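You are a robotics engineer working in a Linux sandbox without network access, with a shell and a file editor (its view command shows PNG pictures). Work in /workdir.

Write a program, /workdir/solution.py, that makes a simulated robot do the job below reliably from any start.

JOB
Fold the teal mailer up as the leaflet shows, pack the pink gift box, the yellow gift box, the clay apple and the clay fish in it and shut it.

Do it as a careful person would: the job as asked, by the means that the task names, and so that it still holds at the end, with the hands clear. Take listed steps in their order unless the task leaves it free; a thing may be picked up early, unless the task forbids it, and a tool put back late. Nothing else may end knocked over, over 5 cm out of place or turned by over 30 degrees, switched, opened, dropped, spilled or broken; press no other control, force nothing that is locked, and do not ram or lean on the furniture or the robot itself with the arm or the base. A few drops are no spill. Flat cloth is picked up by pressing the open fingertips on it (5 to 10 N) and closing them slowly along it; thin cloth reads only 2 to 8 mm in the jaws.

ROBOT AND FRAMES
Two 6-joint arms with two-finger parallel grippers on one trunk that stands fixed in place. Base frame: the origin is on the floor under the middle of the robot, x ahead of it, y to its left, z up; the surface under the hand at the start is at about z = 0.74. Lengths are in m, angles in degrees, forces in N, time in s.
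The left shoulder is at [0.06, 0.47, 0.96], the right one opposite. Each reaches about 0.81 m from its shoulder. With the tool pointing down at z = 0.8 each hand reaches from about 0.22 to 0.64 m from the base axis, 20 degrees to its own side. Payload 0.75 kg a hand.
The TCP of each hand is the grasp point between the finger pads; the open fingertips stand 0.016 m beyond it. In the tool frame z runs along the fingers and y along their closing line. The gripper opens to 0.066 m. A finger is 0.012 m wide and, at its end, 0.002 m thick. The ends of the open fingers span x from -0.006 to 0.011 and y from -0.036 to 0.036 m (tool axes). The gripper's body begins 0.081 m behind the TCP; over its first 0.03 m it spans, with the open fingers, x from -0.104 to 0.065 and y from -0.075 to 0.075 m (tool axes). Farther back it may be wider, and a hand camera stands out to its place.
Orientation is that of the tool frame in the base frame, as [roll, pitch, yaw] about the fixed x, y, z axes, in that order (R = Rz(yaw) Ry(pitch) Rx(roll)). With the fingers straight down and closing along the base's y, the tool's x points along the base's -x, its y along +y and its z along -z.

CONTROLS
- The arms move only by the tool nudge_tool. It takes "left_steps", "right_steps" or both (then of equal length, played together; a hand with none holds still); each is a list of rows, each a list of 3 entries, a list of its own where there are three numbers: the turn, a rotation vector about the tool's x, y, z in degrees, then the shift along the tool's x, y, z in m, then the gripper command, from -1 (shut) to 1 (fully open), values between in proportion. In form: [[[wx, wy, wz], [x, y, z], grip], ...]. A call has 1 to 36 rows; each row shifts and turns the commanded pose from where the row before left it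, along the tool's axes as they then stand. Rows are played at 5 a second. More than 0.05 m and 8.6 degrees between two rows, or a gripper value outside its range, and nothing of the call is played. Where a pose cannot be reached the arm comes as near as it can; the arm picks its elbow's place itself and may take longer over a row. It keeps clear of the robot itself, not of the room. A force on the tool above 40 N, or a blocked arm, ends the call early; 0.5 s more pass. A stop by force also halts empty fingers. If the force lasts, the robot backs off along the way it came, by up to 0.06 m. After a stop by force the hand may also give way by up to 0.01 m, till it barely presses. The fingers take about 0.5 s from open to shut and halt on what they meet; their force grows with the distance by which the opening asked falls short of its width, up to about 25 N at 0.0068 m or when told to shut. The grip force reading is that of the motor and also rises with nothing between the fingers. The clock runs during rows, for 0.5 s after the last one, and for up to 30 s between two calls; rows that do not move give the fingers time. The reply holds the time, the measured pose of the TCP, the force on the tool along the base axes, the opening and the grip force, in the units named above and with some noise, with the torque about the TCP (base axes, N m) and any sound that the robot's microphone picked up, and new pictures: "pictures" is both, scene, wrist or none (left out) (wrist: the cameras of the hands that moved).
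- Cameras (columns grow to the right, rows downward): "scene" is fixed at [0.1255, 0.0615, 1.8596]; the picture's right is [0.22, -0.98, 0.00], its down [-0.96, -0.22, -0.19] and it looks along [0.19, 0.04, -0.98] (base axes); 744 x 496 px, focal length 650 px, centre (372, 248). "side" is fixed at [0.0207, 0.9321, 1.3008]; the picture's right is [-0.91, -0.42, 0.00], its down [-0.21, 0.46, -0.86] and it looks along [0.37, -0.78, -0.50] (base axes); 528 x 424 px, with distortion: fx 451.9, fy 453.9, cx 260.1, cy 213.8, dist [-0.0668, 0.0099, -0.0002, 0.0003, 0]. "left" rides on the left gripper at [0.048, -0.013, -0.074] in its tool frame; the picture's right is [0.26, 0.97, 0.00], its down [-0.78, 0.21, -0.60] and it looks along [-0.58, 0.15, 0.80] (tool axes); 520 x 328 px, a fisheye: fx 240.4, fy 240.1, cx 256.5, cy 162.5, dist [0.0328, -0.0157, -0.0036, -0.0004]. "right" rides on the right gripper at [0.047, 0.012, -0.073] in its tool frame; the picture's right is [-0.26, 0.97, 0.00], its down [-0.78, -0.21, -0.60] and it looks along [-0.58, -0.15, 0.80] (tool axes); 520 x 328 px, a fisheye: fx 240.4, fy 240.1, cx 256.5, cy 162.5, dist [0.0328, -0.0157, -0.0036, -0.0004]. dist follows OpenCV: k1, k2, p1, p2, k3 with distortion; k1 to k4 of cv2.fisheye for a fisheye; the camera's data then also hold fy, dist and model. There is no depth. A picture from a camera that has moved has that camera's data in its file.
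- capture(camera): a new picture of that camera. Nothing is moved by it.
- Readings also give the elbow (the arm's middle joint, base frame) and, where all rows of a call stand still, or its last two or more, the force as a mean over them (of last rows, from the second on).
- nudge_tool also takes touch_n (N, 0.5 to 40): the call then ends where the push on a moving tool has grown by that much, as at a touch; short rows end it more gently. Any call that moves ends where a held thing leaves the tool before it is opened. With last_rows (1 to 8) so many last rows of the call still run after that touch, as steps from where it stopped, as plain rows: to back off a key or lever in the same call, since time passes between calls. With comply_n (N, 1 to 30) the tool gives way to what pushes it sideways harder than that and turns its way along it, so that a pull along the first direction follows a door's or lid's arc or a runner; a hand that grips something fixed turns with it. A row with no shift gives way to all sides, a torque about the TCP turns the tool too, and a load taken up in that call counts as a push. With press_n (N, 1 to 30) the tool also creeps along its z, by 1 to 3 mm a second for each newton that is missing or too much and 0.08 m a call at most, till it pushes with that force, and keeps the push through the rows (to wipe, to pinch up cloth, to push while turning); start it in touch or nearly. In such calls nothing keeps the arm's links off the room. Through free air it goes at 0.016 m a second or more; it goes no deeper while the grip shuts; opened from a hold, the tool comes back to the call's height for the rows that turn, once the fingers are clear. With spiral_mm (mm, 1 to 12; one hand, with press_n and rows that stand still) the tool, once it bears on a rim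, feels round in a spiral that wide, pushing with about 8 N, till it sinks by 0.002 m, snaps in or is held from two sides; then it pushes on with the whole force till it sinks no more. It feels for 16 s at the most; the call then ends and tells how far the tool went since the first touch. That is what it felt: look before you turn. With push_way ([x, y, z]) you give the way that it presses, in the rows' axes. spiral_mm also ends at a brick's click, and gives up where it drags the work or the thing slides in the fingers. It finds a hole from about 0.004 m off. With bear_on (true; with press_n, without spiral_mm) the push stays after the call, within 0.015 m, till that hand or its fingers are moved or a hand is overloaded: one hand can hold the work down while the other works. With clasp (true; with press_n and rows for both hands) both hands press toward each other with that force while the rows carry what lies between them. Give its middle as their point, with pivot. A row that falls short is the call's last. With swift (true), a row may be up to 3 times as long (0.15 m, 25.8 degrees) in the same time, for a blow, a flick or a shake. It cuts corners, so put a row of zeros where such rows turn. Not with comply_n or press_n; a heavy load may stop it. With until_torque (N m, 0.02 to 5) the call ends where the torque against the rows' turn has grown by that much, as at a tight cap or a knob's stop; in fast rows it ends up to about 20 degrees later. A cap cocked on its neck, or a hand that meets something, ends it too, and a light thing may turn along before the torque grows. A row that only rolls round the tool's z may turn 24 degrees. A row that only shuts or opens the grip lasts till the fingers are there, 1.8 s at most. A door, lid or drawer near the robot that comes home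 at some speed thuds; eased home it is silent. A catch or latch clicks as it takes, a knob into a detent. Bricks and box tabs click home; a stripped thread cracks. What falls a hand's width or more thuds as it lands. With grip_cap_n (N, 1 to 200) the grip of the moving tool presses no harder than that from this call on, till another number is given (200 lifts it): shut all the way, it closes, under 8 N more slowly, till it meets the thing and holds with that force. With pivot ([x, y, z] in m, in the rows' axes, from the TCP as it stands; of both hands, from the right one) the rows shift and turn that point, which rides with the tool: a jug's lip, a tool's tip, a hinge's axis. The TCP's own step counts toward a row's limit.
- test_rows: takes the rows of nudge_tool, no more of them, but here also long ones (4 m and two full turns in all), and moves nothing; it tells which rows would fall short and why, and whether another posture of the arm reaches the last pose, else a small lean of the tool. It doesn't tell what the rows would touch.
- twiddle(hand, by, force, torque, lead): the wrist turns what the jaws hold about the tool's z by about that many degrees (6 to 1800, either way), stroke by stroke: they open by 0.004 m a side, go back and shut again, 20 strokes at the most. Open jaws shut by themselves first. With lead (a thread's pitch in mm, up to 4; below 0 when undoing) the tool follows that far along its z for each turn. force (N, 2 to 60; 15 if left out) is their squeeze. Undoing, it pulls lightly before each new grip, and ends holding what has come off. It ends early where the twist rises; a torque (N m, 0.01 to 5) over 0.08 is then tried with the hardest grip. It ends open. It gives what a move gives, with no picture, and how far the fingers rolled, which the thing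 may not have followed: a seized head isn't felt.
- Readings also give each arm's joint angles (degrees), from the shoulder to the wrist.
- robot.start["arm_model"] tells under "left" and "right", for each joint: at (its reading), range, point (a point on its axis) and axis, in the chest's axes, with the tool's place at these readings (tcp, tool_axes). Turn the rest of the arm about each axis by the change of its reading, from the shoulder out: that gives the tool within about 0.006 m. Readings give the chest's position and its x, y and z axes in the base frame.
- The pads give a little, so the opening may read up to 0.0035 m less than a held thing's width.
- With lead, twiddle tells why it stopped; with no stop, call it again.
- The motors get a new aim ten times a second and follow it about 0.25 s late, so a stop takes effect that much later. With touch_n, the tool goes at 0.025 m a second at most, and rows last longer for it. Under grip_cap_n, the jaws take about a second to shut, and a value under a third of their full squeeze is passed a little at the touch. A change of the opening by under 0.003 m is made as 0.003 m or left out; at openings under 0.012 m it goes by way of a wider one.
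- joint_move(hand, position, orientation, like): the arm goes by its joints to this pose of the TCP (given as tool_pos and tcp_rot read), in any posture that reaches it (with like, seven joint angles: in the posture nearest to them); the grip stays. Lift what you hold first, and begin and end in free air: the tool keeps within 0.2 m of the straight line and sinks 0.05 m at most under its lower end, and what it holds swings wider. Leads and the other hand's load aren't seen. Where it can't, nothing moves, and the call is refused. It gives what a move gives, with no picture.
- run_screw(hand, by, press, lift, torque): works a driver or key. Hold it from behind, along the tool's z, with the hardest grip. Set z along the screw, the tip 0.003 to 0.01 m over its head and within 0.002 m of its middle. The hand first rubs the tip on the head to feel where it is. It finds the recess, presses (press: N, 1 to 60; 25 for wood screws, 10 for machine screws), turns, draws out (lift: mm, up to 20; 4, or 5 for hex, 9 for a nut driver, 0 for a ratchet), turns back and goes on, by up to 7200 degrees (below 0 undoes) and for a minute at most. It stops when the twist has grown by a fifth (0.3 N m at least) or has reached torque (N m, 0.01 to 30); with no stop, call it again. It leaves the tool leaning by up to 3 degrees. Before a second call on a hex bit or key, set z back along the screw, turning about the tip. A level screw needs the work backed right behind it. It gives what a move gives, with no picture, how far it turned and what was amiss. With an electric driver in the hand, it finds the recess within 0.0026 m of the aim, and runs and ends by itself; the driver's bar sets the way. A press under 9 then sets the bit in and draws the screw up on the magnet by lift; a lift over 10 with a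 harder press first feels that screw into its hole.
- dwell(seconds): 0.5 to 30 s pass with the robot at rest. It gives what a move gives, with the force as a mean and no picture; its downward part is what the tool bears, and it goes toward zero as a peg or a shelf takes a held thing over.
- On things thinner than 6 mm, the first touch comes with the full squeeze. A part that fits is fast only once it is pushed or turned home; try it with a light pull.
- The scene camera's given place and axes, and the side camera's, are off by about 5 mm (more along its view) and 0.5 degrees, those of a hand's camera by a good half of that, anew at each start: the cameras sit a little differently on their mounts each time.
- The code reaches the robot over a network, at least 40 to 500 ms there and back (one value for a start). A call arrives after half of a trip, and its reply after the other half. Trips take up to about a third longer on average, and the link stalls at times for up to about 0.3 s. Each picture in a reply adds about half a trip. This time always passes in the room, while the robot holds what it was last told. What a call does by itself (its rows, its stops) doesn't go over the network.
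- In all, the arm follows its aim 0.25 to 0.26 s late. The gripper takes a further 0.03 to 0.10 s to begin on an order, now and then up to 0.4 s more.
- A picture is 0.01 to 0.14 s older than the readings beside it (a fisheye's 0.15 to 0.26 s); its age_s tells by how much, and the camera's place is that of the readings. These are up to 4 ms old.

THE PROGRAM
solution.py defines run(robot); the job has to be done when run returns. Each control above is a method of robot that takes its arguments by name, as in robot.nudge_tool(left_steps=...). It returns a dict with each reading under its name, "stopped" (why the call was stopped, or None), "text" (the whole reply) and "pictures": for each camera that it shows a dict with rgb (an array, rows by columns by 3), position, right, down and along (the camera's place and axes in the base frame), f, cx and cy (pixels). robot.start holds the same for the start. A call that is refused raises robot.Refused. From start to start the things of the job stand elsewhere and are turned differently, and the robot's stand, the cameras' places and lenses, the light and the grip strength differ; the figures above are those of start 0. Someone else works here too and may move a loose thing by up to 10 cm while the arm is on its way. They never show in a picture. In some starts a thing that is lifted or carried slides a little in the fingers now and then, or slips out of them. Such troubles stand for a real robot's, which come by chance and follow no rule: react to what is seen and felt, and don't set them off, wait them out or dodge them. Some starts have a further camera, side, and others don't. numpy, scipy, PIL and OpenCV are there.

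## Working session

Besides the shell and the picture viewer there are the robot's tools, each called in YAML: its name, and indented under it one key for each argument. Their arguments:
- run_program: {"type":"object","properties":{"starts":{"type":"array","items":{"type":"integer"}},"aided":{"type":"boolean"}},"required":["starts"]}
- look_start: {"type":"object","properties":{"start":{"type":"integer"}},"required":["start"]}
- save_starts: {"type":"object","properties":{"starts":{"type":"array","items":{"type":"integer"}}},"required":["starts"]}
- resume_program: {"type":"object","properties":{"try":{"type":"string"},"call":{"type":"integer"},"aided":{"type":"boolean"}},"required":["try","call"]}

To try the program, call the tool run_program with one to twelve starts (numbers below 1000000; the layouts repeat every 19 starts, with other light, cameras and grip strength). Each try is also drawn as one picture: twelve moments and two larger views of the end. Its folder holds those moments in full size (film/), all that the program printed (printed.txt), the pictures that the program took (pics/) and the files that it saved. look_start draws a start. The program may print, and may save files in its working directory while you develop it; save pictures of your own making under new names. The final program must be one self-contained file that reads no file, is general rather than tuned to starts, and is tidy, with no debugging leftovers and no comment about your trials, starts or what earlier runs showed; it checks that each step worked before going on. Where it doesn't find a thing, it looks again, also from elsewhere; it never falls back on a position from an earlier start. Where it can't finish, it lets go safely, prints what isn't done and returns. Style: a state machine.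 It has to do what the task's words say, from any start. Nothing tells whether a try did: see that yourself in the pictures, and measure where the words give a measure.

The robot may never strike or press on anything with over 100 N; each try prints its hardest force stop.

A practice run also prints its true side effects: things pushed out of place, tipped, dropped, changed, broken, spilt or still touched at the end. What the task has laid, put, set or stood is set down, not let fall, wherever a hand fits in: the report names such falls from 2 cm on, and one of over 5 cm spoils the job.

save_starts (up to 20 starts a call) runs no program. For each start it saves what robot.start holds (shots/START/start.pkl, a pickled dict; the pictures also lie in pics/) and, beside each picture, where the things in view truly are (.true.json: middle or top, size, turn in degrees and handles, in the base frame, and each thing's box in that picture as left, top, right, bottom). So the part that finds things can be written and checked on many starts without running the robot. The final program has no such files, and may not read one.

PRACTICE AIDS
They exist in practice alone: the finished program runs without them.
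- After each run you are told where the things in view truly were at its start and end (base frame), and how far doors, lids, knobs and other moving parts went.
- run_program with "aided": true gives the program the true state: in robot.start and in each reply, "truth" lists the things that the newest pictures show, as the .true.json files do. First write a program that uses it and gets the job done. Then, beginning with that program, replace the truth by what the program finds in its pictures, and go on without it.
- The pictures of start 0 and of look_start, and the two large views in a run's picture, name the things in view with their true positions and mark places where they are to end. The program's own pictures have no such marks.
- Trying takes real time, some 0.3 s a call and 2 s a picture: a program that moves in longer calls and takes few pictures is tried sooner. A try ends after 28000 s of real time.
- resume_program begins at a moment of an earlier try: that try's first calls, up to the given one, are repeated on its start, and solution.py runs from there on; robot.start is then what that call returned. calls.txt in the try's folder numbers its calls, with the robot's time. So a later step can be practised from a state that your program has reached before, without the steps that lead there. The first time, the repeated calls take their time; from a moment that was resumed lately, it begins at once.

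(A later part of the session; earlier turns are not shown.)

```bash
cd /workdir; ls; wc -l src/*
```

```text
__pycache__
an1.py
an2.py
an3.py
an4.py
bak
bk
dev.py
dev2.py
dev_old.py
dr
edit.py
full.py
hand.py
kin.py
lg
lib.py
mk
opt.py
pics
pl
pv
runs
sheet.py
shots
sm
so
solution.py
solution_085.py
src
st
start0
sv
t1.py
t10.py
t11.py
t12.py
t13.py
t14.py
t15.py
t16.py
t17.py
t18.py
t19.py
t2.py
t20.py
t21.py
t22.py
t23.py
t24.py
t25.py
t26.py
t27.py
t28.py
t29.py
t3.py
t30.py
t31.py
t32.py
t33.py
t34.py
t35.py
t4.py
t5.py
t6.py
t7.py
t8.py
t9.py
unused.py
view
vis.py
  163 src/a_geometry.py
  242 src/b_motion.py
  247 src/c_seeing.py
  147 src/c_watching.py
  202 src/d_carrying.py
  360 src/e_folding.py
  171 src/f_closing.py
  161 src/g_job.py
 1693 total
```

```bash
cd /workdir; cat src/a_geometry.py src/b_motion.py
```

```text
"""Folds the teal mailer, packs four things into it and shuts it.

Lengths are in mm, angles in degrees unless said otherwise, forces in N. The mailer's frame lies on the
table under the middle of its base: u runs along the long side to the right, v toward the lid, z up.
"""
import re
from collections import Counter, namedtuple
from contextlib import suppress
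from itertools import product

import cv2
import numpy as np
from scipy.spatial.transform import Rotation

TABLE = 740.0
UP = np.array([0.0, 0.0, 1.0])


class Trouble(Exception):
    """A step did not work and cannot be put right."""


class Stopped(Exception):
    """A move was cut short."""


# ---------------------------------------------------------------- geometry

def vec(*values):
    return np.array(values, float)


def unit(v):
    return np.asarray(v, float) / np.linalg.norm(v)


def cosd(angle):
    return np.cos(np.radians(angle))


def sind(angle):
    return np.sin(np.radians(angle))


def wrap(angle, period=360.0):
    return (angle + period / 2) % period - period / 2


def heading(angle):
    return vec(cosd(angle), sind(angle), 0)


def bearing(v):
    return float(np.degrees(np.arctan2(v[1], v[0])))


def turn(rotation_vector):
    """The matrix of a rotation vector given in degrees."""
    return cv2.Rodrigues(np.radians(np.asarray(rotation_vector, float)))[0]


def turn_vector(matrix):
    return Rotation.from_matrix(matrix).as_rotvec(degrees=True)


def to_front(angle):
    """Tips a hand over toward the front of the mailer, or turns the back wall up."""
    return turn([angle, 0, 0])


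def about_y(angle):
    return turn([0, angle, 0])


def about_z(angle):
    return turn([0, 0, angle])


class Frame:
    """A rigid placement: calling it takes local points to the outer frame."""

    def __init__(self, origin=(0, 0, 0), axes=np.eye(3)):
        self.origin, self.axes = np.array(origin, float), np.array(axes, float)

    @classmethod
    def on_table(cls, x, y, yaw):
        return cls((x, y, TABLE), about_z(yaw))

    @property
    def yaw(self):
        return bearing(self.axes[:, 0])

    def __call__(self, points):
        return np.asarray(points, float) @ self.axes.T + self.origin

    def local(self, points):
        return (np.asarray(points, float) - self.origin) @ self.axes

    def __matmul__(self, inner):
        return Frame(self(inner.origin), self.axes @ inner.axes)

    def inverse(self):
        return Frame(self.local([0, 0, 0]), self.axes.T)


# ---------------------------------------------------------------- the mailer

BOARD = 3.0
WALL_HINGE, LID_HINGE, TUCK_HINGE = 59.0, 118.2, 233.2
EAR_HINGE, WING_HINGE = 90.0, 82.0
OUTER_HINGE, TOP_HINGE, INNER_HINGE, INNER_END = 93.2, 152.2, 159.1, 215.7
EAR_END = 144.0
SIDES = {1: "right", -1: "left"}
ENDS = {-1: "front", 1: "back"}

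Panel = namedtuple("Panel", "parent hinge outward outline")


def mailer_panels():
    """The panels of the flat blank, parents first: each turns up about a line through `hinge`."""
    def both_ways(half):
        return half + [(-u, v) for u, v in reversed(half)]

    def panel(parent, hinge, outward, outline, su=1, sv=1):
        flip = vec(su, sv, 1)
        points = np.array([(u, v, BOARD / 2) for u, v in outline]) * flip
        if cv2.contourArea(points[:, :2].astype(np.float32), oriented=True) < 0:
            points = points[::-1]
        return Panel(parent, vec(*hinge, BOARD / 2) * flip, vec(*outward, 0) * flip, points)

    panels = {"base": panel(None, (0, 0), (0, 0), both_ways([(OUTER_HINGE, -WALL_HINGE), (OUTER_HINGE, WALL_HINGE)]))}
    for end, name in ENDS.items():
        top = 117.5 if end < 0 else LID_HINGE
        panels[name] = panel("base", (0, WALL_HINGE), (0, 1), both_ways([(90, WALL_HINGE), (90, top)]), sv=end)
    panels["lid"] = panel("back", (0, LID_HINGE), (0, 1), both_ways([(82.5, LID_HINGE), (82.5, TUCK_HINGE)]))
    panels["tuck"] = panel("lid", (0, TUCK_HINGE), (0, 1),
                           both_ways([(77, TUCK_HINGE), (77, 266), (75, 275), (67, 283.5), (57, 285.8)]))
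    for s, side in SIDES.items():
        for end, name in ENDS.items():
            panels[f"{side} {name} ear"] = panel(name, (EAR_HINGE, 0), (1, 0), [
                (90, 62), (EAR_END, 64), (EAR_END, 99.5), (120, 113.5), (90, 116)], s, end)
        panels[f"{side} outer"] = panel("base", (OUTER_HINGE, 0), (1, 0), [
            (OUTER_HINGE, -60), (TOP_HINGE, -60), (TOP_HINGE, 60), (OUTER_HINGE, 60)], s)
        panels[f"{side} top"] = panel(f"{side} outer", (TOP_HINGE, 0), (1, 0), [
            (TOP_HINGE, -56), (INNER_HINGE, -56), (INNER_HINGE, 56), (TOP_HINGE, 56)], s)
        panels[f"{side} inner"] = panel(f"{side} top", (INNER_HINGE, 0), (1, 0), [
            (INNER_HINGE, -56), (INNER_END, -53), (INNER_END, 53), (INNER_HINGE, 56)], s)
        panels[f"{side} wing"] = panel("lid", (WING_HINGE, 0), (1, 0), [
            (82, 121), (102, 129.7), (114, 140.6), (124, 155.4), (132, 169.6), (132, 208.6), (82, 225.7)], s)
    return panels


PANELS = mailer_panels()


def panel_frames(folds):
    """For each panel, the placement that takes its flat coordinates to the mailer's frame."""
    frames = {"base": Frame()}
    for name, panel in PANELS.items():
        if panel.parent:
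            axes = turn(np.cross(panel.outward, UP) * folds.get(name, 0.0))
            frames[name] = frames[panel.parent] @ Frame(panel.hinge - axes @ panel.hinge, axes)
    return frames
# ---------------------------------------------------------------- arms

TIP = vec(2.5, 0, 16)                    # the middle of the fingertips, from the TCP
FULL_OPENING = 66.0
OPEN, SHUT = 1.0, -1.0
JOINTS = [0, 1, 3, 4, 5, 6]              # the readings that belong to real joints
PLAY = vec(0.07, 0.8, 0.33, 0.35, 0.35, 0.22)       # how far friction holds a joint behind its aim
WEIGHT = vec(0, 9, 2, 0, 2.5, 0)                    # each joint sags as under this weight at the fingertips
STIFFNESS = vec(72, 270, 260, 90, 150, 10) * 1000   # N mm per radian
FRESH_TRIM = vec(0, 0.3, 0, 0.3, 0.1, -0.25)        # what commands lack after they were set to a reading
NEUTRAL = vec(0, 0, 0, 0, 90, 0)                    # of two wrist postures, the one nearer to this is taken

Way = namedtuple("Way", "tip axes grip push", defaults=(None, None, None, None))
Way.__doc__ = "A pose of the fingertips, a grip and the force to press with; None keeps what was."


def opening(width):
    return 2 * width / FULL_OPENING - 1


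def tool(camera_side, lean=0.0, toward=0.0):
    """Tool axes: fingers down, the big camera block toward `camera_side`, then leaned to point `toward`."""
    x = -heading(camera_side)
    return turn(np.cross(heading(toward), UP) * lean) @ np.column_stack([x, np.cross(-UP, x), -UP])


class Arm:
    """One arm: its kinematics, what its readings are off by, and what it was last told."""

    def __init__(self, side, start):
        self.side, self.name = side, SIDES[side]
        model = start["arm_model"][self.name]
        points = np.array(model["point"])[JOINTS] * 1000 + np.array(start["chest position"]) * 1000
        self.shoulder = points[1].round(0)
        self.upper_arm, self.forearm, self.hand = vec(60, 0, 300), 300.0, 200.0
        self.range = np.array(model["range"], float)[JOINTS]
        self.offsets, self.shift = np.zeros(6), np.zeros(3)
        self.grip, self.push = OPEN, np.zeros(3)
        self.read(start)
        self.relax()
        self.reset_command()

    def chain(self, q):
        """The TCP's frame, and a point on and the direction of each joint's axis."""
        s = self.side
        waist = about_z(s * q[0])
        upper = waist @ about_y(q[1])
        fore = upper @ about_y(q[2])
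        rolled = fore @ about_z(s * q[3])
        axes = rolled @ about_y(q[4]) @ about_z(s * q[5])
        elbow = self.shoulder + upper @ self.upper_arm
        wrist = elbow + fore[:, 2] * self.forearm
        points = np.array([self.shoulder, self.shoulder, elbow, wrist, wrist, wrist])
        lines = np.array([s * UP, waist[:, 1], waist[:, 1], s * fore[:, 2], rolled[:, 1], s * axes[:, 2]])
        return Frame(wrist + axes[:, 2] * self.hand, axes), points, lines

    def tip_at(self, q):
        return Frame(self.shift) @ self.chain(q)[0] @ Frame(TIP)

    def solve(self, tcp, near):
        """The joint angles nearest to `near` that give this TCP frame, ranges aside; None if it is too far."""
        reach = tcp.origin - tcp.axes[:, 2] * self.hand - self.shoulder
        span, upper = np.linalg.norm(reach), np.linalg.norm(self.upper_arm)
        if span >= upper + self.forearm:
            return None
        slope = bearing([reach[2], np.hypot(*reach[:2])])
        bends = [np.degrees(np.arccos((a * a + span * span - b * b) / (2 * a * span)))
                 for a, b in ((upper, self.forearm), (self.forearm, upper))]
        q1 = slope - bends[0] - bearing(self.upper_arm[::-2])
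        q2 = slope + bends[1] - q1
        w = (about_z(bearing(reach)) @ about_y(q1 + q2)).T @ tcp.axes
        roll, spin = self.side * bearing(w[:, 2]), self.side * bearing([-w[2, 0], w[2, 1]])
        pitch = np.degrees(np.arccos(np.clip(w[2, 2], -1, 1)))
        options = [vec(self.side * bearing(reach), q1, q2, wrap(roll + k), sign * pitch, wrap(spin + k))
                   for k, sign in ((0, 1), (180, -1))]
        return min(options, key=lambda q: np.abs(q - near)[3:5].sum())

    def joints_for(self, tip, axes, near):
        """The true joint angles for a pose of the fingertips; None if the arm cannot take it."""
        q = self.solve(Frame(tip - axes @ TIP - self.shift, axes), near)
        if q is None or np.any(np.abs(q - self.offsets - self.range.mean(1)) > np.ptp(self.range, axis=1) / 2 - 1.5):
            return None
        return q

    def at_height(self, q, height):
        """These joint angles, changed so that the fingertips have a height, if a small change does that."""
        tips = self.tip_at(q)
        level = self.joints_for(vec(*tips.origin[:2], height), tips.axes, q)
        return level if level is not None and np.abs(level - q).max() < 20 else q

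    def read(self, reply):
        """Takes a reply's readings; the tool's pose gives the joint angles more finely than they are listed."""
        axes = Rotation.from_euler("xyz", reply[self.name + "_tcp_rot"], degrees=True).as_matrix()
        self.reading = Frame(np.array(reply[self.name + "_tool_pos"]) * 1000, axes)
        self.joints = np.array(reply[self.name + "_joint angles"])[JOINTS]
        if abs(self.joints[4]) > 10:
            finer = self.solve(self.reading, self.joints)
            if finer is not None and np.abs(finer - self.joints).max() < 1:
                self.joints = finer
        self.width = reply[self.name + "_grip_width"] * 1000

    def relax(self):
        """Lets the next move begin from where the arm stands, without a push."""
        self.aim, self.push = self.joints + self.offsets, np.zeros(3)

    def reset_command(self):
        """Follows the robot when it has set the commanded pose to the measured one."""
        self.command, self.trim = self.reading, FRESH_TRIM

    @property
    def pose(self):
        """Where the fingertips truly are."""
        return self.tip_at(self.joints + self.offsets)

    @property
    def goal(self):
        """Where the fingertips are meant to be."""
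        return self.tip_at(self.aim)

    def command_for(self, q, moving, push):
        """The TCP frame to ask for so that the soft joints come to `q` and the tips press with `push`."""
        tcp, points, lines = self.chain(q)
        levers = np.cross(lines, tcp(TIP) - points)
        give = np.degrees((levers @ push + levers[:, 2] * WEIGHT) / STIFFNESS)
        asked = q - self.offsets + self.trim + PLAY * moving + give
        return self.chain(np.clip(asked, self.range[:, 0] + 0.2, self.range[:, 1] - 0.2))[0]

    def learn(self):
        """After a move through free air, trims later commands by a part of what the joints fell short."""
        self.trim = self.trim + 0.35 * np.clip(self.aim - self.offsets - self.joints, -1, 1)


class Hands:
    """Moves both arms along fingertip paths and takes the pictures."""

    def __init__(self, robot):
        self.robot = robot
        self.arms = {side: Arm(side, robot.start) for side in SIDES}
        self.reply, self.clicks, self.adrift = robot.start, 0, False

    def take(self, reply):
        self.reply = reply
        self.clicks += str(reply.get("heard")).count("click")
        for arm in self.arms.values():
            arm.read(reply)

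    @property
    def lost_hold(self):
        return "left the tool" in str(self.reply.get("stopped"))

    def trace(self, frame, ways, step=30.0, swing=7.0, by_joints=False):
        """Rows of (joint angles, grip, push) for each side, the ways of both sides played together."""
        rows = {side: [(self.arms[side].aim, self.arms[side].grip, self.arms[side].push)] for side in ways}
        for i in range(max(map(len, ways.values()))):
            legs, count = {}, 1
            for side, path in ways.items():
                arm, way = self.arms[side], path[i] if i < len(path) else Way()
                q, grip, push = rows[side][-1]
                start = arm.tip_at(q)
                end = Frame(start.origin if way.tip is None else frame(way.tip),
                            start.axes if way.axes is None else frame.axes @ way.axes)
                twist = turn_vector(start.axes.T @ end.axes)
                last = arm.joints_for(end.origin, end.axes, NEUTRAL if by_joints else q)
                if last is None:
                    raise Stopped(f"the {arm.name} hand cannot reach {end.origin.round()}")
                angle = np.abs(last - q)[3:].sum() if by_joints else np.linalg.norm(twist)
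                count = max(count, int(np.ceil(max(np.linalg.norm(end.origin - start.origin) / step, angle / swing))))
                legs[side] = (q, last, start, end, twist, grip, grip if way.grip is None else way.grip,
                              push, push if way.push is None else frame.axes @ way.push)
            for side, (q, last, start, end, twist, grip0, grip1, push0, push1) in legs.items():
                for t in np.arange(1, count + 1) / count:
                    tip = start.origin + (end.origin - start.origin) * t
                    arm = self.arms[side]
                    now = arm.at_height(q + (last - q) * t, tip[2]) if by_joints else \
                        arm.joints_for(tip, start.axes @ turn(twist * t), rows[side][-1][0])
                    if now is None or np.abs(now - rows[side][-1][0]).max() > 60:
                        raise Stopped(f"the {arm.name} hand cannot pass {tip.round()}")
                    rows[side].append((now, grip0 + (grip1 - grip0) * t, push0 + (push1 - push0) * t))
        return rows

    def move(self, frame, ways, step=30.0, swing=7.0, by_joints=False, **options):
        """Plays paths given in `frame` as {side: [Way, ...]}; returns whether they ran to their end.

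        `by_joints` is for free air: the joints turn evenly, and the tips do not keep to a straight line.
        """
        rows = self.trace(frame, ways, step, swing, by_joints)
        commands = {}
        for side, path in rows.items():
            arm, moving = self.arms[side], np.zeros(6)
            commands[side] = []
            for (before, _, _), (q, grip, push) in zip(path, path[1:] + path[-1:]):
                moving = np.clip(moving + (q - before) / 0.15, -1, 1)
                commands[side].append((arm.command_for(q, moving, push), grip))
            commands[side].append((arm.command_for(q, 0, push), grip))
            arm.aim, arm.grip, arm.push = path[-1]
        done = self.play(commands, **options)
        for side in ways if done and by_joints else ():
            self.arms[side].learn()
        return done

    def play(self, commands, **options):
        """Sends TCP frames as rows, split where a row would be too long and into calls of 36 rows."""
        steps = {side: [] for side in commands}
        poses = {side: [self.arms[side].command] for side in commands}
        for targets in zip(*commands.values()):
            legs = {side: (poses[side][-1], frame, turn_vector(poses[side][-1].axes.T @ frame.axes), grip)
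                    for side, (frame, grip) in zip(commands, targets)}
            parts = 1 + int(max(max(np.linalg.norm(b.origin - a.origin) / 48, np.linalg.norm(twist) / 8.3)
                                for a, b, twist, _ in legs.values()))
            for side, (a, b, twist, grip) in legs.items():
                for _ in range(parts):
                    shift = (b.origin - a.origin) @ poses[side][-1].axes / parts
                    steps[side].append([(twist / parts).tolist(), (shift / 1000).tolist(), float(grip)])
                    poses[side].append(poses[side][-1] @ Frame(shift, turn(twist / parts)))
        for first in range(0, len(next(iter(steps.values()))), 36):
            rows = {SIDES[side] + "_steps": path[first:first + 36] for side, path in steps.items()}
            self.take(self.robot.nudge_tool(**rows, **options))
            short = re.search(r"out of reach\D*(\d+)", self.reply["text"])
            for side, path in poses.items():
                self.arms[side].command = path[min(first + (int(short[1]) if short else 36), len(path) - 1)]
            if self.reply["stopped"]:
                for arm in self.arms.values():
                    arm.reset_command()
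            if self.reply["stopped"] or short:
                self.adrift = True
                for side in commands:
                    self.arms[side].relax()
                return False
        return True

    def realign(self):
        """Rows count from a commanded pose that a stop leaves uncertain; a joint move sets it to the reading."""
        for arm in self.arms.values():
            self.take(self.robot.joint_move(
                hand=arm.name, position=(arm.command.origin / 1000).tolist(),
                orientation=Rotation.from_matrix(arm.command.axes).as_euler("xyz", degrees=True).tolist(),
                like=list(self.reply[arm.name + "_joint angles"])))
            arm.reset_command()
        self.adrift = False

    def wait(self, seconds):
        self.take(self.robot.dwell(seconds=seconds))
```

```bash
cd /workdir; cat src/c_seeing.py
```

```text
# ---------------------------------------------------------------- pictures

BEIGE = vec(215, 205, 170)               # each picture's colours are scaled so that the table has this one
THING_HEIGHT = 19.0

Thing = namedtuple("Thing", "hue width length square")
Thing.__doc__ = "Bounds on the logs of green over red and of blue over green, the size, and whether it is a box."
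THINGS = {
    "pink gift box": Thing(((-0.55, -0.16), (-0.12, 0.2)), 42, 52, True),
    "yellow gift box": Thing(((-0.32, 0.0), (-3, -0.5)), 42, 52, True),
    "clay fish": Thing(((0.13, 1.0), (0.06, 0.6)), 29, 48, False),
    "clay apple": Thing(((-3, -0.48), (-0.45, 0.2)), 38, 41, False),
}
Sighting = namedtuple("Sighting", "place heading")


def table_grid(centre, reach, cell, height=0.0):
    """Points on a level plane: x grows with the row and y with the column."""
    x, y = np.meshgrid(*(np.arange(-r, r + 0.1, cell) + c for c, r in zip(centre, reach)), indexing="ij")
    return np.stack([x, y, np.full_like(x, TABLE + height)], -1)


def edge_samples(spacing=7.0):
    """Points along all panels' edges, in flat coordinates: the points, the edges' directions and the panels."""
    rows = []
    for number, panel in enumerate(PANELS.values()):
        for a, b in zip(panel.outline, np.roll(panel.outline, -1, 0)):
            count = int(np.ceil(np.linalg.norm(b - a) / spacing))
            rows += [(a + (b - a) * k / count, unit(b - a), number, k > 0) for k in range(count)]
    return tuple(np.array(column) for column in zip(*rows))


EDGE_POINTS, EDGE_WAYS, EDGE_PANELS, NO_CORNER = edge_samples()


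class Shape:
    """The mailer at some place and with some folds."""

    def __init__(self, mailer, folds):
        self.mailer, self.folds = mailer, folds
        frames = [mailer @ frame for frame in panel_frames(folds).values()]
        self.origins, self.axes = np.array([f.origin for f in frames]), np.array([f.axes for f in frames])

    def __call__(self, points, panels=EDGE_PANELS):
        return np.einsum("nij,nj->ni", self.axes[panels], points) + self.origins[panels]

    def changed(self, change):
        """A copy with amounts added to x, y and yaw, and to folds by their names."""
        x, y = self.mailer.origin[:2] + [change.get("x", 0), change.get("y", 0)]
        return Shape(Frame.on_table(x, y, self.mailer.yaw + change.get("yaw", 0)),
                     {name: self.folds.get(name, 0.0) + change.get(name, 0) for name in PANELS})


class View:
    """A picture with its lens, its camera's place in the base frame, and what its pixels show."""

    def __init__(self, picture):
        self.given = self.pose = Frame(np.array(picture["position"]) * 1000, Rotation.from_matrix(
            np.column_stack([picture["right"], picture["down"], picture["along"]])).as_matrix())
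        self.focal, self.centre = vec(picture["f"], picture.get("fy", picture["f"])), vec(picture["cx"], picture["cy"])
        self.lens = picture["dist"] if picture.get("model") == "fisheye" else None
        rgb = cv2.GaussianBlur(picture["rgb"].astype(np.float32), (0, 0), 0.8)
        colours = self.sample(rgb, table_grid((420, 0), (150, 480), 6)).reshape(-1, 3)
        red, green, blue = colours.T
        colours = colours[(red > 70) & (green > 0.7 * red) & (green < 1.25 * red) & (blue > 0.55 * green)]
        if len(colours):
            rgb *= BEIGE / np.median(colours[colours[:, 0] > 0.8 * np.median(colours[:, 0])], 0)
        self.red = rgb[..., 0]
        self.hue = np.diff(np.log(rgb + 6), axis=2)
        self.teal = self.shows(((0.36, 3), (-0.25, 0.08)))
        self.black, self.dark = rgb.max(2) < 35, (rgb.max(2) < 88) & ~self.teal
        self.table = self.shows(((-0.16, 0.08), (-0.34, -0.08))) & ~self.dark
        self.evidence = self.teal - 1.0 * ((self.red > 80) & ~self.teal)

    def shows(self, bounds):
        low, high = np.transpose(bounds)
        return np.all((self.hue > low) & (self.hue < high), axis=2)

    def project(self, points, pose=None):
        """The columns and rows at which points show; whole numbers are the middles of pixels."""
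        p = (pose or self.pose).local(points)
        across = np.hypot(p[..., 0], p[..., 1]) + 1e-9
        if self.lens is None:
            radius = across / np.maximum(p[..., 2], 1)
        else:
            angle = np.minimum(np.arctan2(across, p[..., 2]), 1.35)
            radius = angle * np.polyval([*self.lens[::-1], 1], angle ** 2)
        return p[..., :2] * (radius / across)[..., None] * self.focal + self.centre - 0.5

    def sample(self, image, points):
        """The values that an image of this view has at a grid of points."""
        return self.pick(image, self.project(points))

    @staticmethod
    def pick(image, pixels):
        return cv2.remap(image.astype(np.float32), pixels.astype(np.float32), None, cv2.INTER_LINEAR)

    def draw(self, shape):
        """The pixels that a shape would cover."""
        mask = np.zeros(self.red.shape, np.uint8)
        pixels = np.round(self.project(shape(EDGE_POINTS)) * 8).astype(np.int32)
        for outline in np.split(pixels, np.flatnonzero(np.diff(EDGE_PANELS)) + 1):
            cv2.fillPoly(mask, [outline], 1, shift=3)
        return mask

    def score(self, shape):
        """How many more teal pixels than other bright ones the shape covers, as an area in mm2."""
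        scale = np.linalg.norm(self.pose.origin - shape.mailer.origin) / self.focal[0]
        return cv2.sumElems(cv2.copyTo(self.evidence, self.draw(shape)))[0] * scale ** 2

    def misfit(self, shape):
        """The share of the shape's pixels that are not teal, plus that of teal ones which stick out of it."""
        mask = self.draw(shape)
        inner, outer = cv2.erode(mask, np.ones((5, 5))) > 0, cv2.dilate(mask, np.ones((5, 5))) > 0
        blobs = cv2.connectedComponents(self.teal.astype(np.uint8))[1]
        joined = np.isin(blobs, blobs[inner & self.teal])
        wrong = np.sum(inner & self.table) + np.sum(joined & ~outer)
        return wrong / max(np.sum(inner & self.teal), 1)

    def marks(self, shape, reach):
        """Pairs points of the shape's outline with the nearest edges from teal to bright in the picture.

        Gives the points and their panels, and the edges' pixels and normals.
        """
        middle = self.project(shape(EDGE_POINTS))
        along = self.project(shape(EDGE_POINTS + EDGE_WAYS)) - middle
        normals = along[:, ::-1] * (1, -1) / (np.linalg.norm(along, axis=1)[:, None] + 1e-9)
        covered = self.pick(self.draw(shape), middle[:, None] + normals[:, None] * vec(-2.2, 2.2)[:, None]) > 0.5
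        normals[covered[:, 1]] *= -1
        face = np.sign(np.sum((self.project(shape(EDGE_POINTS + UP)) - middle) * normals, 1))
        points = EDGE_POINTS + face[:, None] * UP * BOARD / 2
        keep = (covered[:, 0] != covered[:, 1]) & NO_CORNER
        points, panels, normals = points[keep], EDGE_PANELS[keep], normals[keep]
        if not len(points):
            return points, panels, normals, normals
        steps = np.arange(-reach - 3, reach + 3.1, 0.5)
        start = self.project(shape(points, panels))
        lines = start[:, None] + normals[:, None] * steps[:, None]
        teal, red = self.pick(self.teal, lines), self.pick(self.red, lines)
        valid = (teal[:, :-12] > 0.5) & (teal[:, 12:] < 0.5) & (red[:, 12:] > np.maximum(red[:, :-12] + 35, 80))
        strength = valid * (red[:, 8:-4] - red[:, 4:-8]) / (1 + (steps[6:-6] / reach) ** 2)
        around = strength.argmax(1)[:, None] + np.arange(13)
        rise = np.maximum(np.diff(np.take_along_axis(red, around, 1)), 0) ** 2 + 1e-9
        pixels = start + normals * (np.sum(rise * (steps[around[:, 1:]] - 0.25), 1) / rise.sum(1))[:, None]
        found = strength.max(1) > 10
        return points[found], panels[found], pixels[found], normals[found]

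    def spot(self, name, centre=(430, 0), reach=(250, 590), level=0.0, cell=2.0):
        """Finds one of the things around a place, on a level; gives its middle and the way of its length."""
        thing = THINGS[name]
        colour = self.shows(thing.hue) & ~self.black
        heights = (1, THING_HEIGHT - 1) if thing.square else (7, 12)
        grids = [table_grid(centre, np.add(reach, 40), cell, level + height) for height in heights]
        low, high = (self.sample(colour, grid) > 0.5 for grid in grids)
        plain = self.sample(self.table | self.teal, grids[0]) > 0.5
        hidden = self.sample(1 - self.dark, grids[0]) < 0.5
        _, blobs, stats, _ = cv2.connectedComponentsWithStats(
            cv2.morphologyEx((low | high).astype(np.uint8), cv2.MORPH_CLOSE, disc(4 / cell)))
        found = []
        for blob in 1 + np.flatnonzero(stats[1:, cv2.CC_STAT_AREA] * cell ** 2 > 350):
            seen = hull(low & (blobs == blob)), hull(high & (blobs == blob))
            footprint, whole = seen[0] & seen[1], seen[0] | seen[1]
            points = grids[0][footprint > 0][:, :2]
            area = thing.width * thing.length * (1 if thing.square else 0.75)
            fullness = len(points) * cell ** 2 / area
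            rim = cv2.dilate(whole, disc(9 / cell)) > cv2.dilate(whole, disc(3 / cell))
            if not 0.55 < fullness < 1.45 or np.mean(plain[rim]) < 0.55 or np.mean(high[footprint > 0]) < 0.4:
                continue
            middle, sides, angle = cv2.minAreaRect(points.astype(np.float32))
            way = angle + 90 * (sides[1] > sides[0])
            if not thing.square:
                middle, way = points.mean(0), bearing(np.linalg.eigh(np.cov(points.T))[1][:, 1])
            if np.all(np.abs(np.subtract(middle, centre)) < reach):
                found.append((abs(fullness - 1) + np.mean(hidden[rim]), Sighting(vec(*middle, TABLE + level), way)))
        return min(found, key=lambda pair: pair[0])[1] if found else None


def disc(radius):
    return cv2.getStructuringElement(cv2.MORPH_ELLIPSE, (2 * int(round(radius)) + 1,) * 2)


def hull(mask):
    filled = np.zeros(mask.shape, np.uint8)
    if mask.any():
        cv2.fillConvexPoly(filled, cv2.convexHull(cv2.findNonZero(mask.astype(np.uint8))), 1)
    return filled


def search(view, shape, turns, reach):
    """The best of all places within `reach` for the shape, turned by each of `turns`."""
    for _ in range(2):
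        grid = table_grid(shape.mailer.origin[:2], (330 + reach,) * 2, 5.0)
        evidence, margin, options = view.sample(view.evidence, grid), int(reach / 5), []
        for yaw in turns:
            pattern = view.sample(view.draw(shape.changed({"yaw": yaw})), grid[margin:-margin, margin:-margin])
            _, score, _, (column, row) = cv2.minMaxLoc(cv2.matchTemplate(evidence, pattern, cv2.TM_CCORR))
            options.append((score, 5 * (row - margin), 5 * (column - margin), yaw))
        shape = shape.changed(dict(zip(("x", "y", "yaw"), max(options)[1:])))
        turns, reach = range(-4, 5, 2), 30
    return shape


def fit_edges(views, arrange, spreads, reaches):
    """Adjusts unknowns, each expected within its spread of zero, until the outlines lie on the pictures' edges.

    `arrange` turns the unknowns into the shape and the cameras' poses. Gives the unknowns, and the share of the
    outline's points that fit well.
    """
    def misses(values):
        shape, poses = arrange(values * spreads)
        return np.concatenate([np.sum((view.project(shape(points, panels), pose) - pixels) * normals, 1)
                               for view, pose, (points, panels, pixels, normals) in zip(views, poses, marks)])

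    values, identity = np.zeros(len(spreads)), np.eye(len(spreads))
    for reach in reaches:
        shape, poses = arrange(values * spreads)
        for view, pose in zip(views, poses):
            view.pose = pose
        marks = [view.marks(shape, reach) for view in views]
        left = misses(values)
        slopes = np.column_stack([(misses(values + row / 50) - left) * 50 for row in identity])
        for _ in range(8):
            weighted = slopes.T * 0.25 / (max(reach / 5, 0.7) ** 2 + left ** 2)
            step = -np.linalg.solve(weighted @ slopes + identity, weighted @ left + values)
            values, left = values + step, left + slopes @ step
    return values * spreads, np.sum(np.abs(left) < 1.5) / max(len(left), 30)


def follow(views, shape, loose, ranges):
    """Finds the shape again: folds in `ranges` may lie anywhere in theirs, those in `loose` near their values."""
    def best(name, changes):
        scores = [sum(view.score(shape.changed({name: change})) for view in views) - 2 * abs(change)
                  for change in changes]
        return shape.changed({name: changes[int(np.argmax(scores))]})

    for stride in (8, 4):
        for name, (low, high) in ranges.items():
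            shape = best(name, np.r_[0, np.arange(low, high + 1, stride) - shape.folds.get(name, 0)])
        for name, size in (("x", 0.5), ("y", 0.5), ("yaw", 0.25)):
            shape = best(name, np.arange(-4, 5) * stride * size)
    spreads = {"x": 6, "y": 6, "yaw": 3, **loose, **dict.fromkeys(ranges, 8)}
    poses = [view.pose for view in views]
    values, _ = fit_edges(views, lambda v: (shape.changed(dict(zip(spreads, v))), poses),
                          np.array(list(spreads.values()), float), (12, 8, 5, 3, 3))
    return shape.changed(dict(zip(spreads, values)))
```

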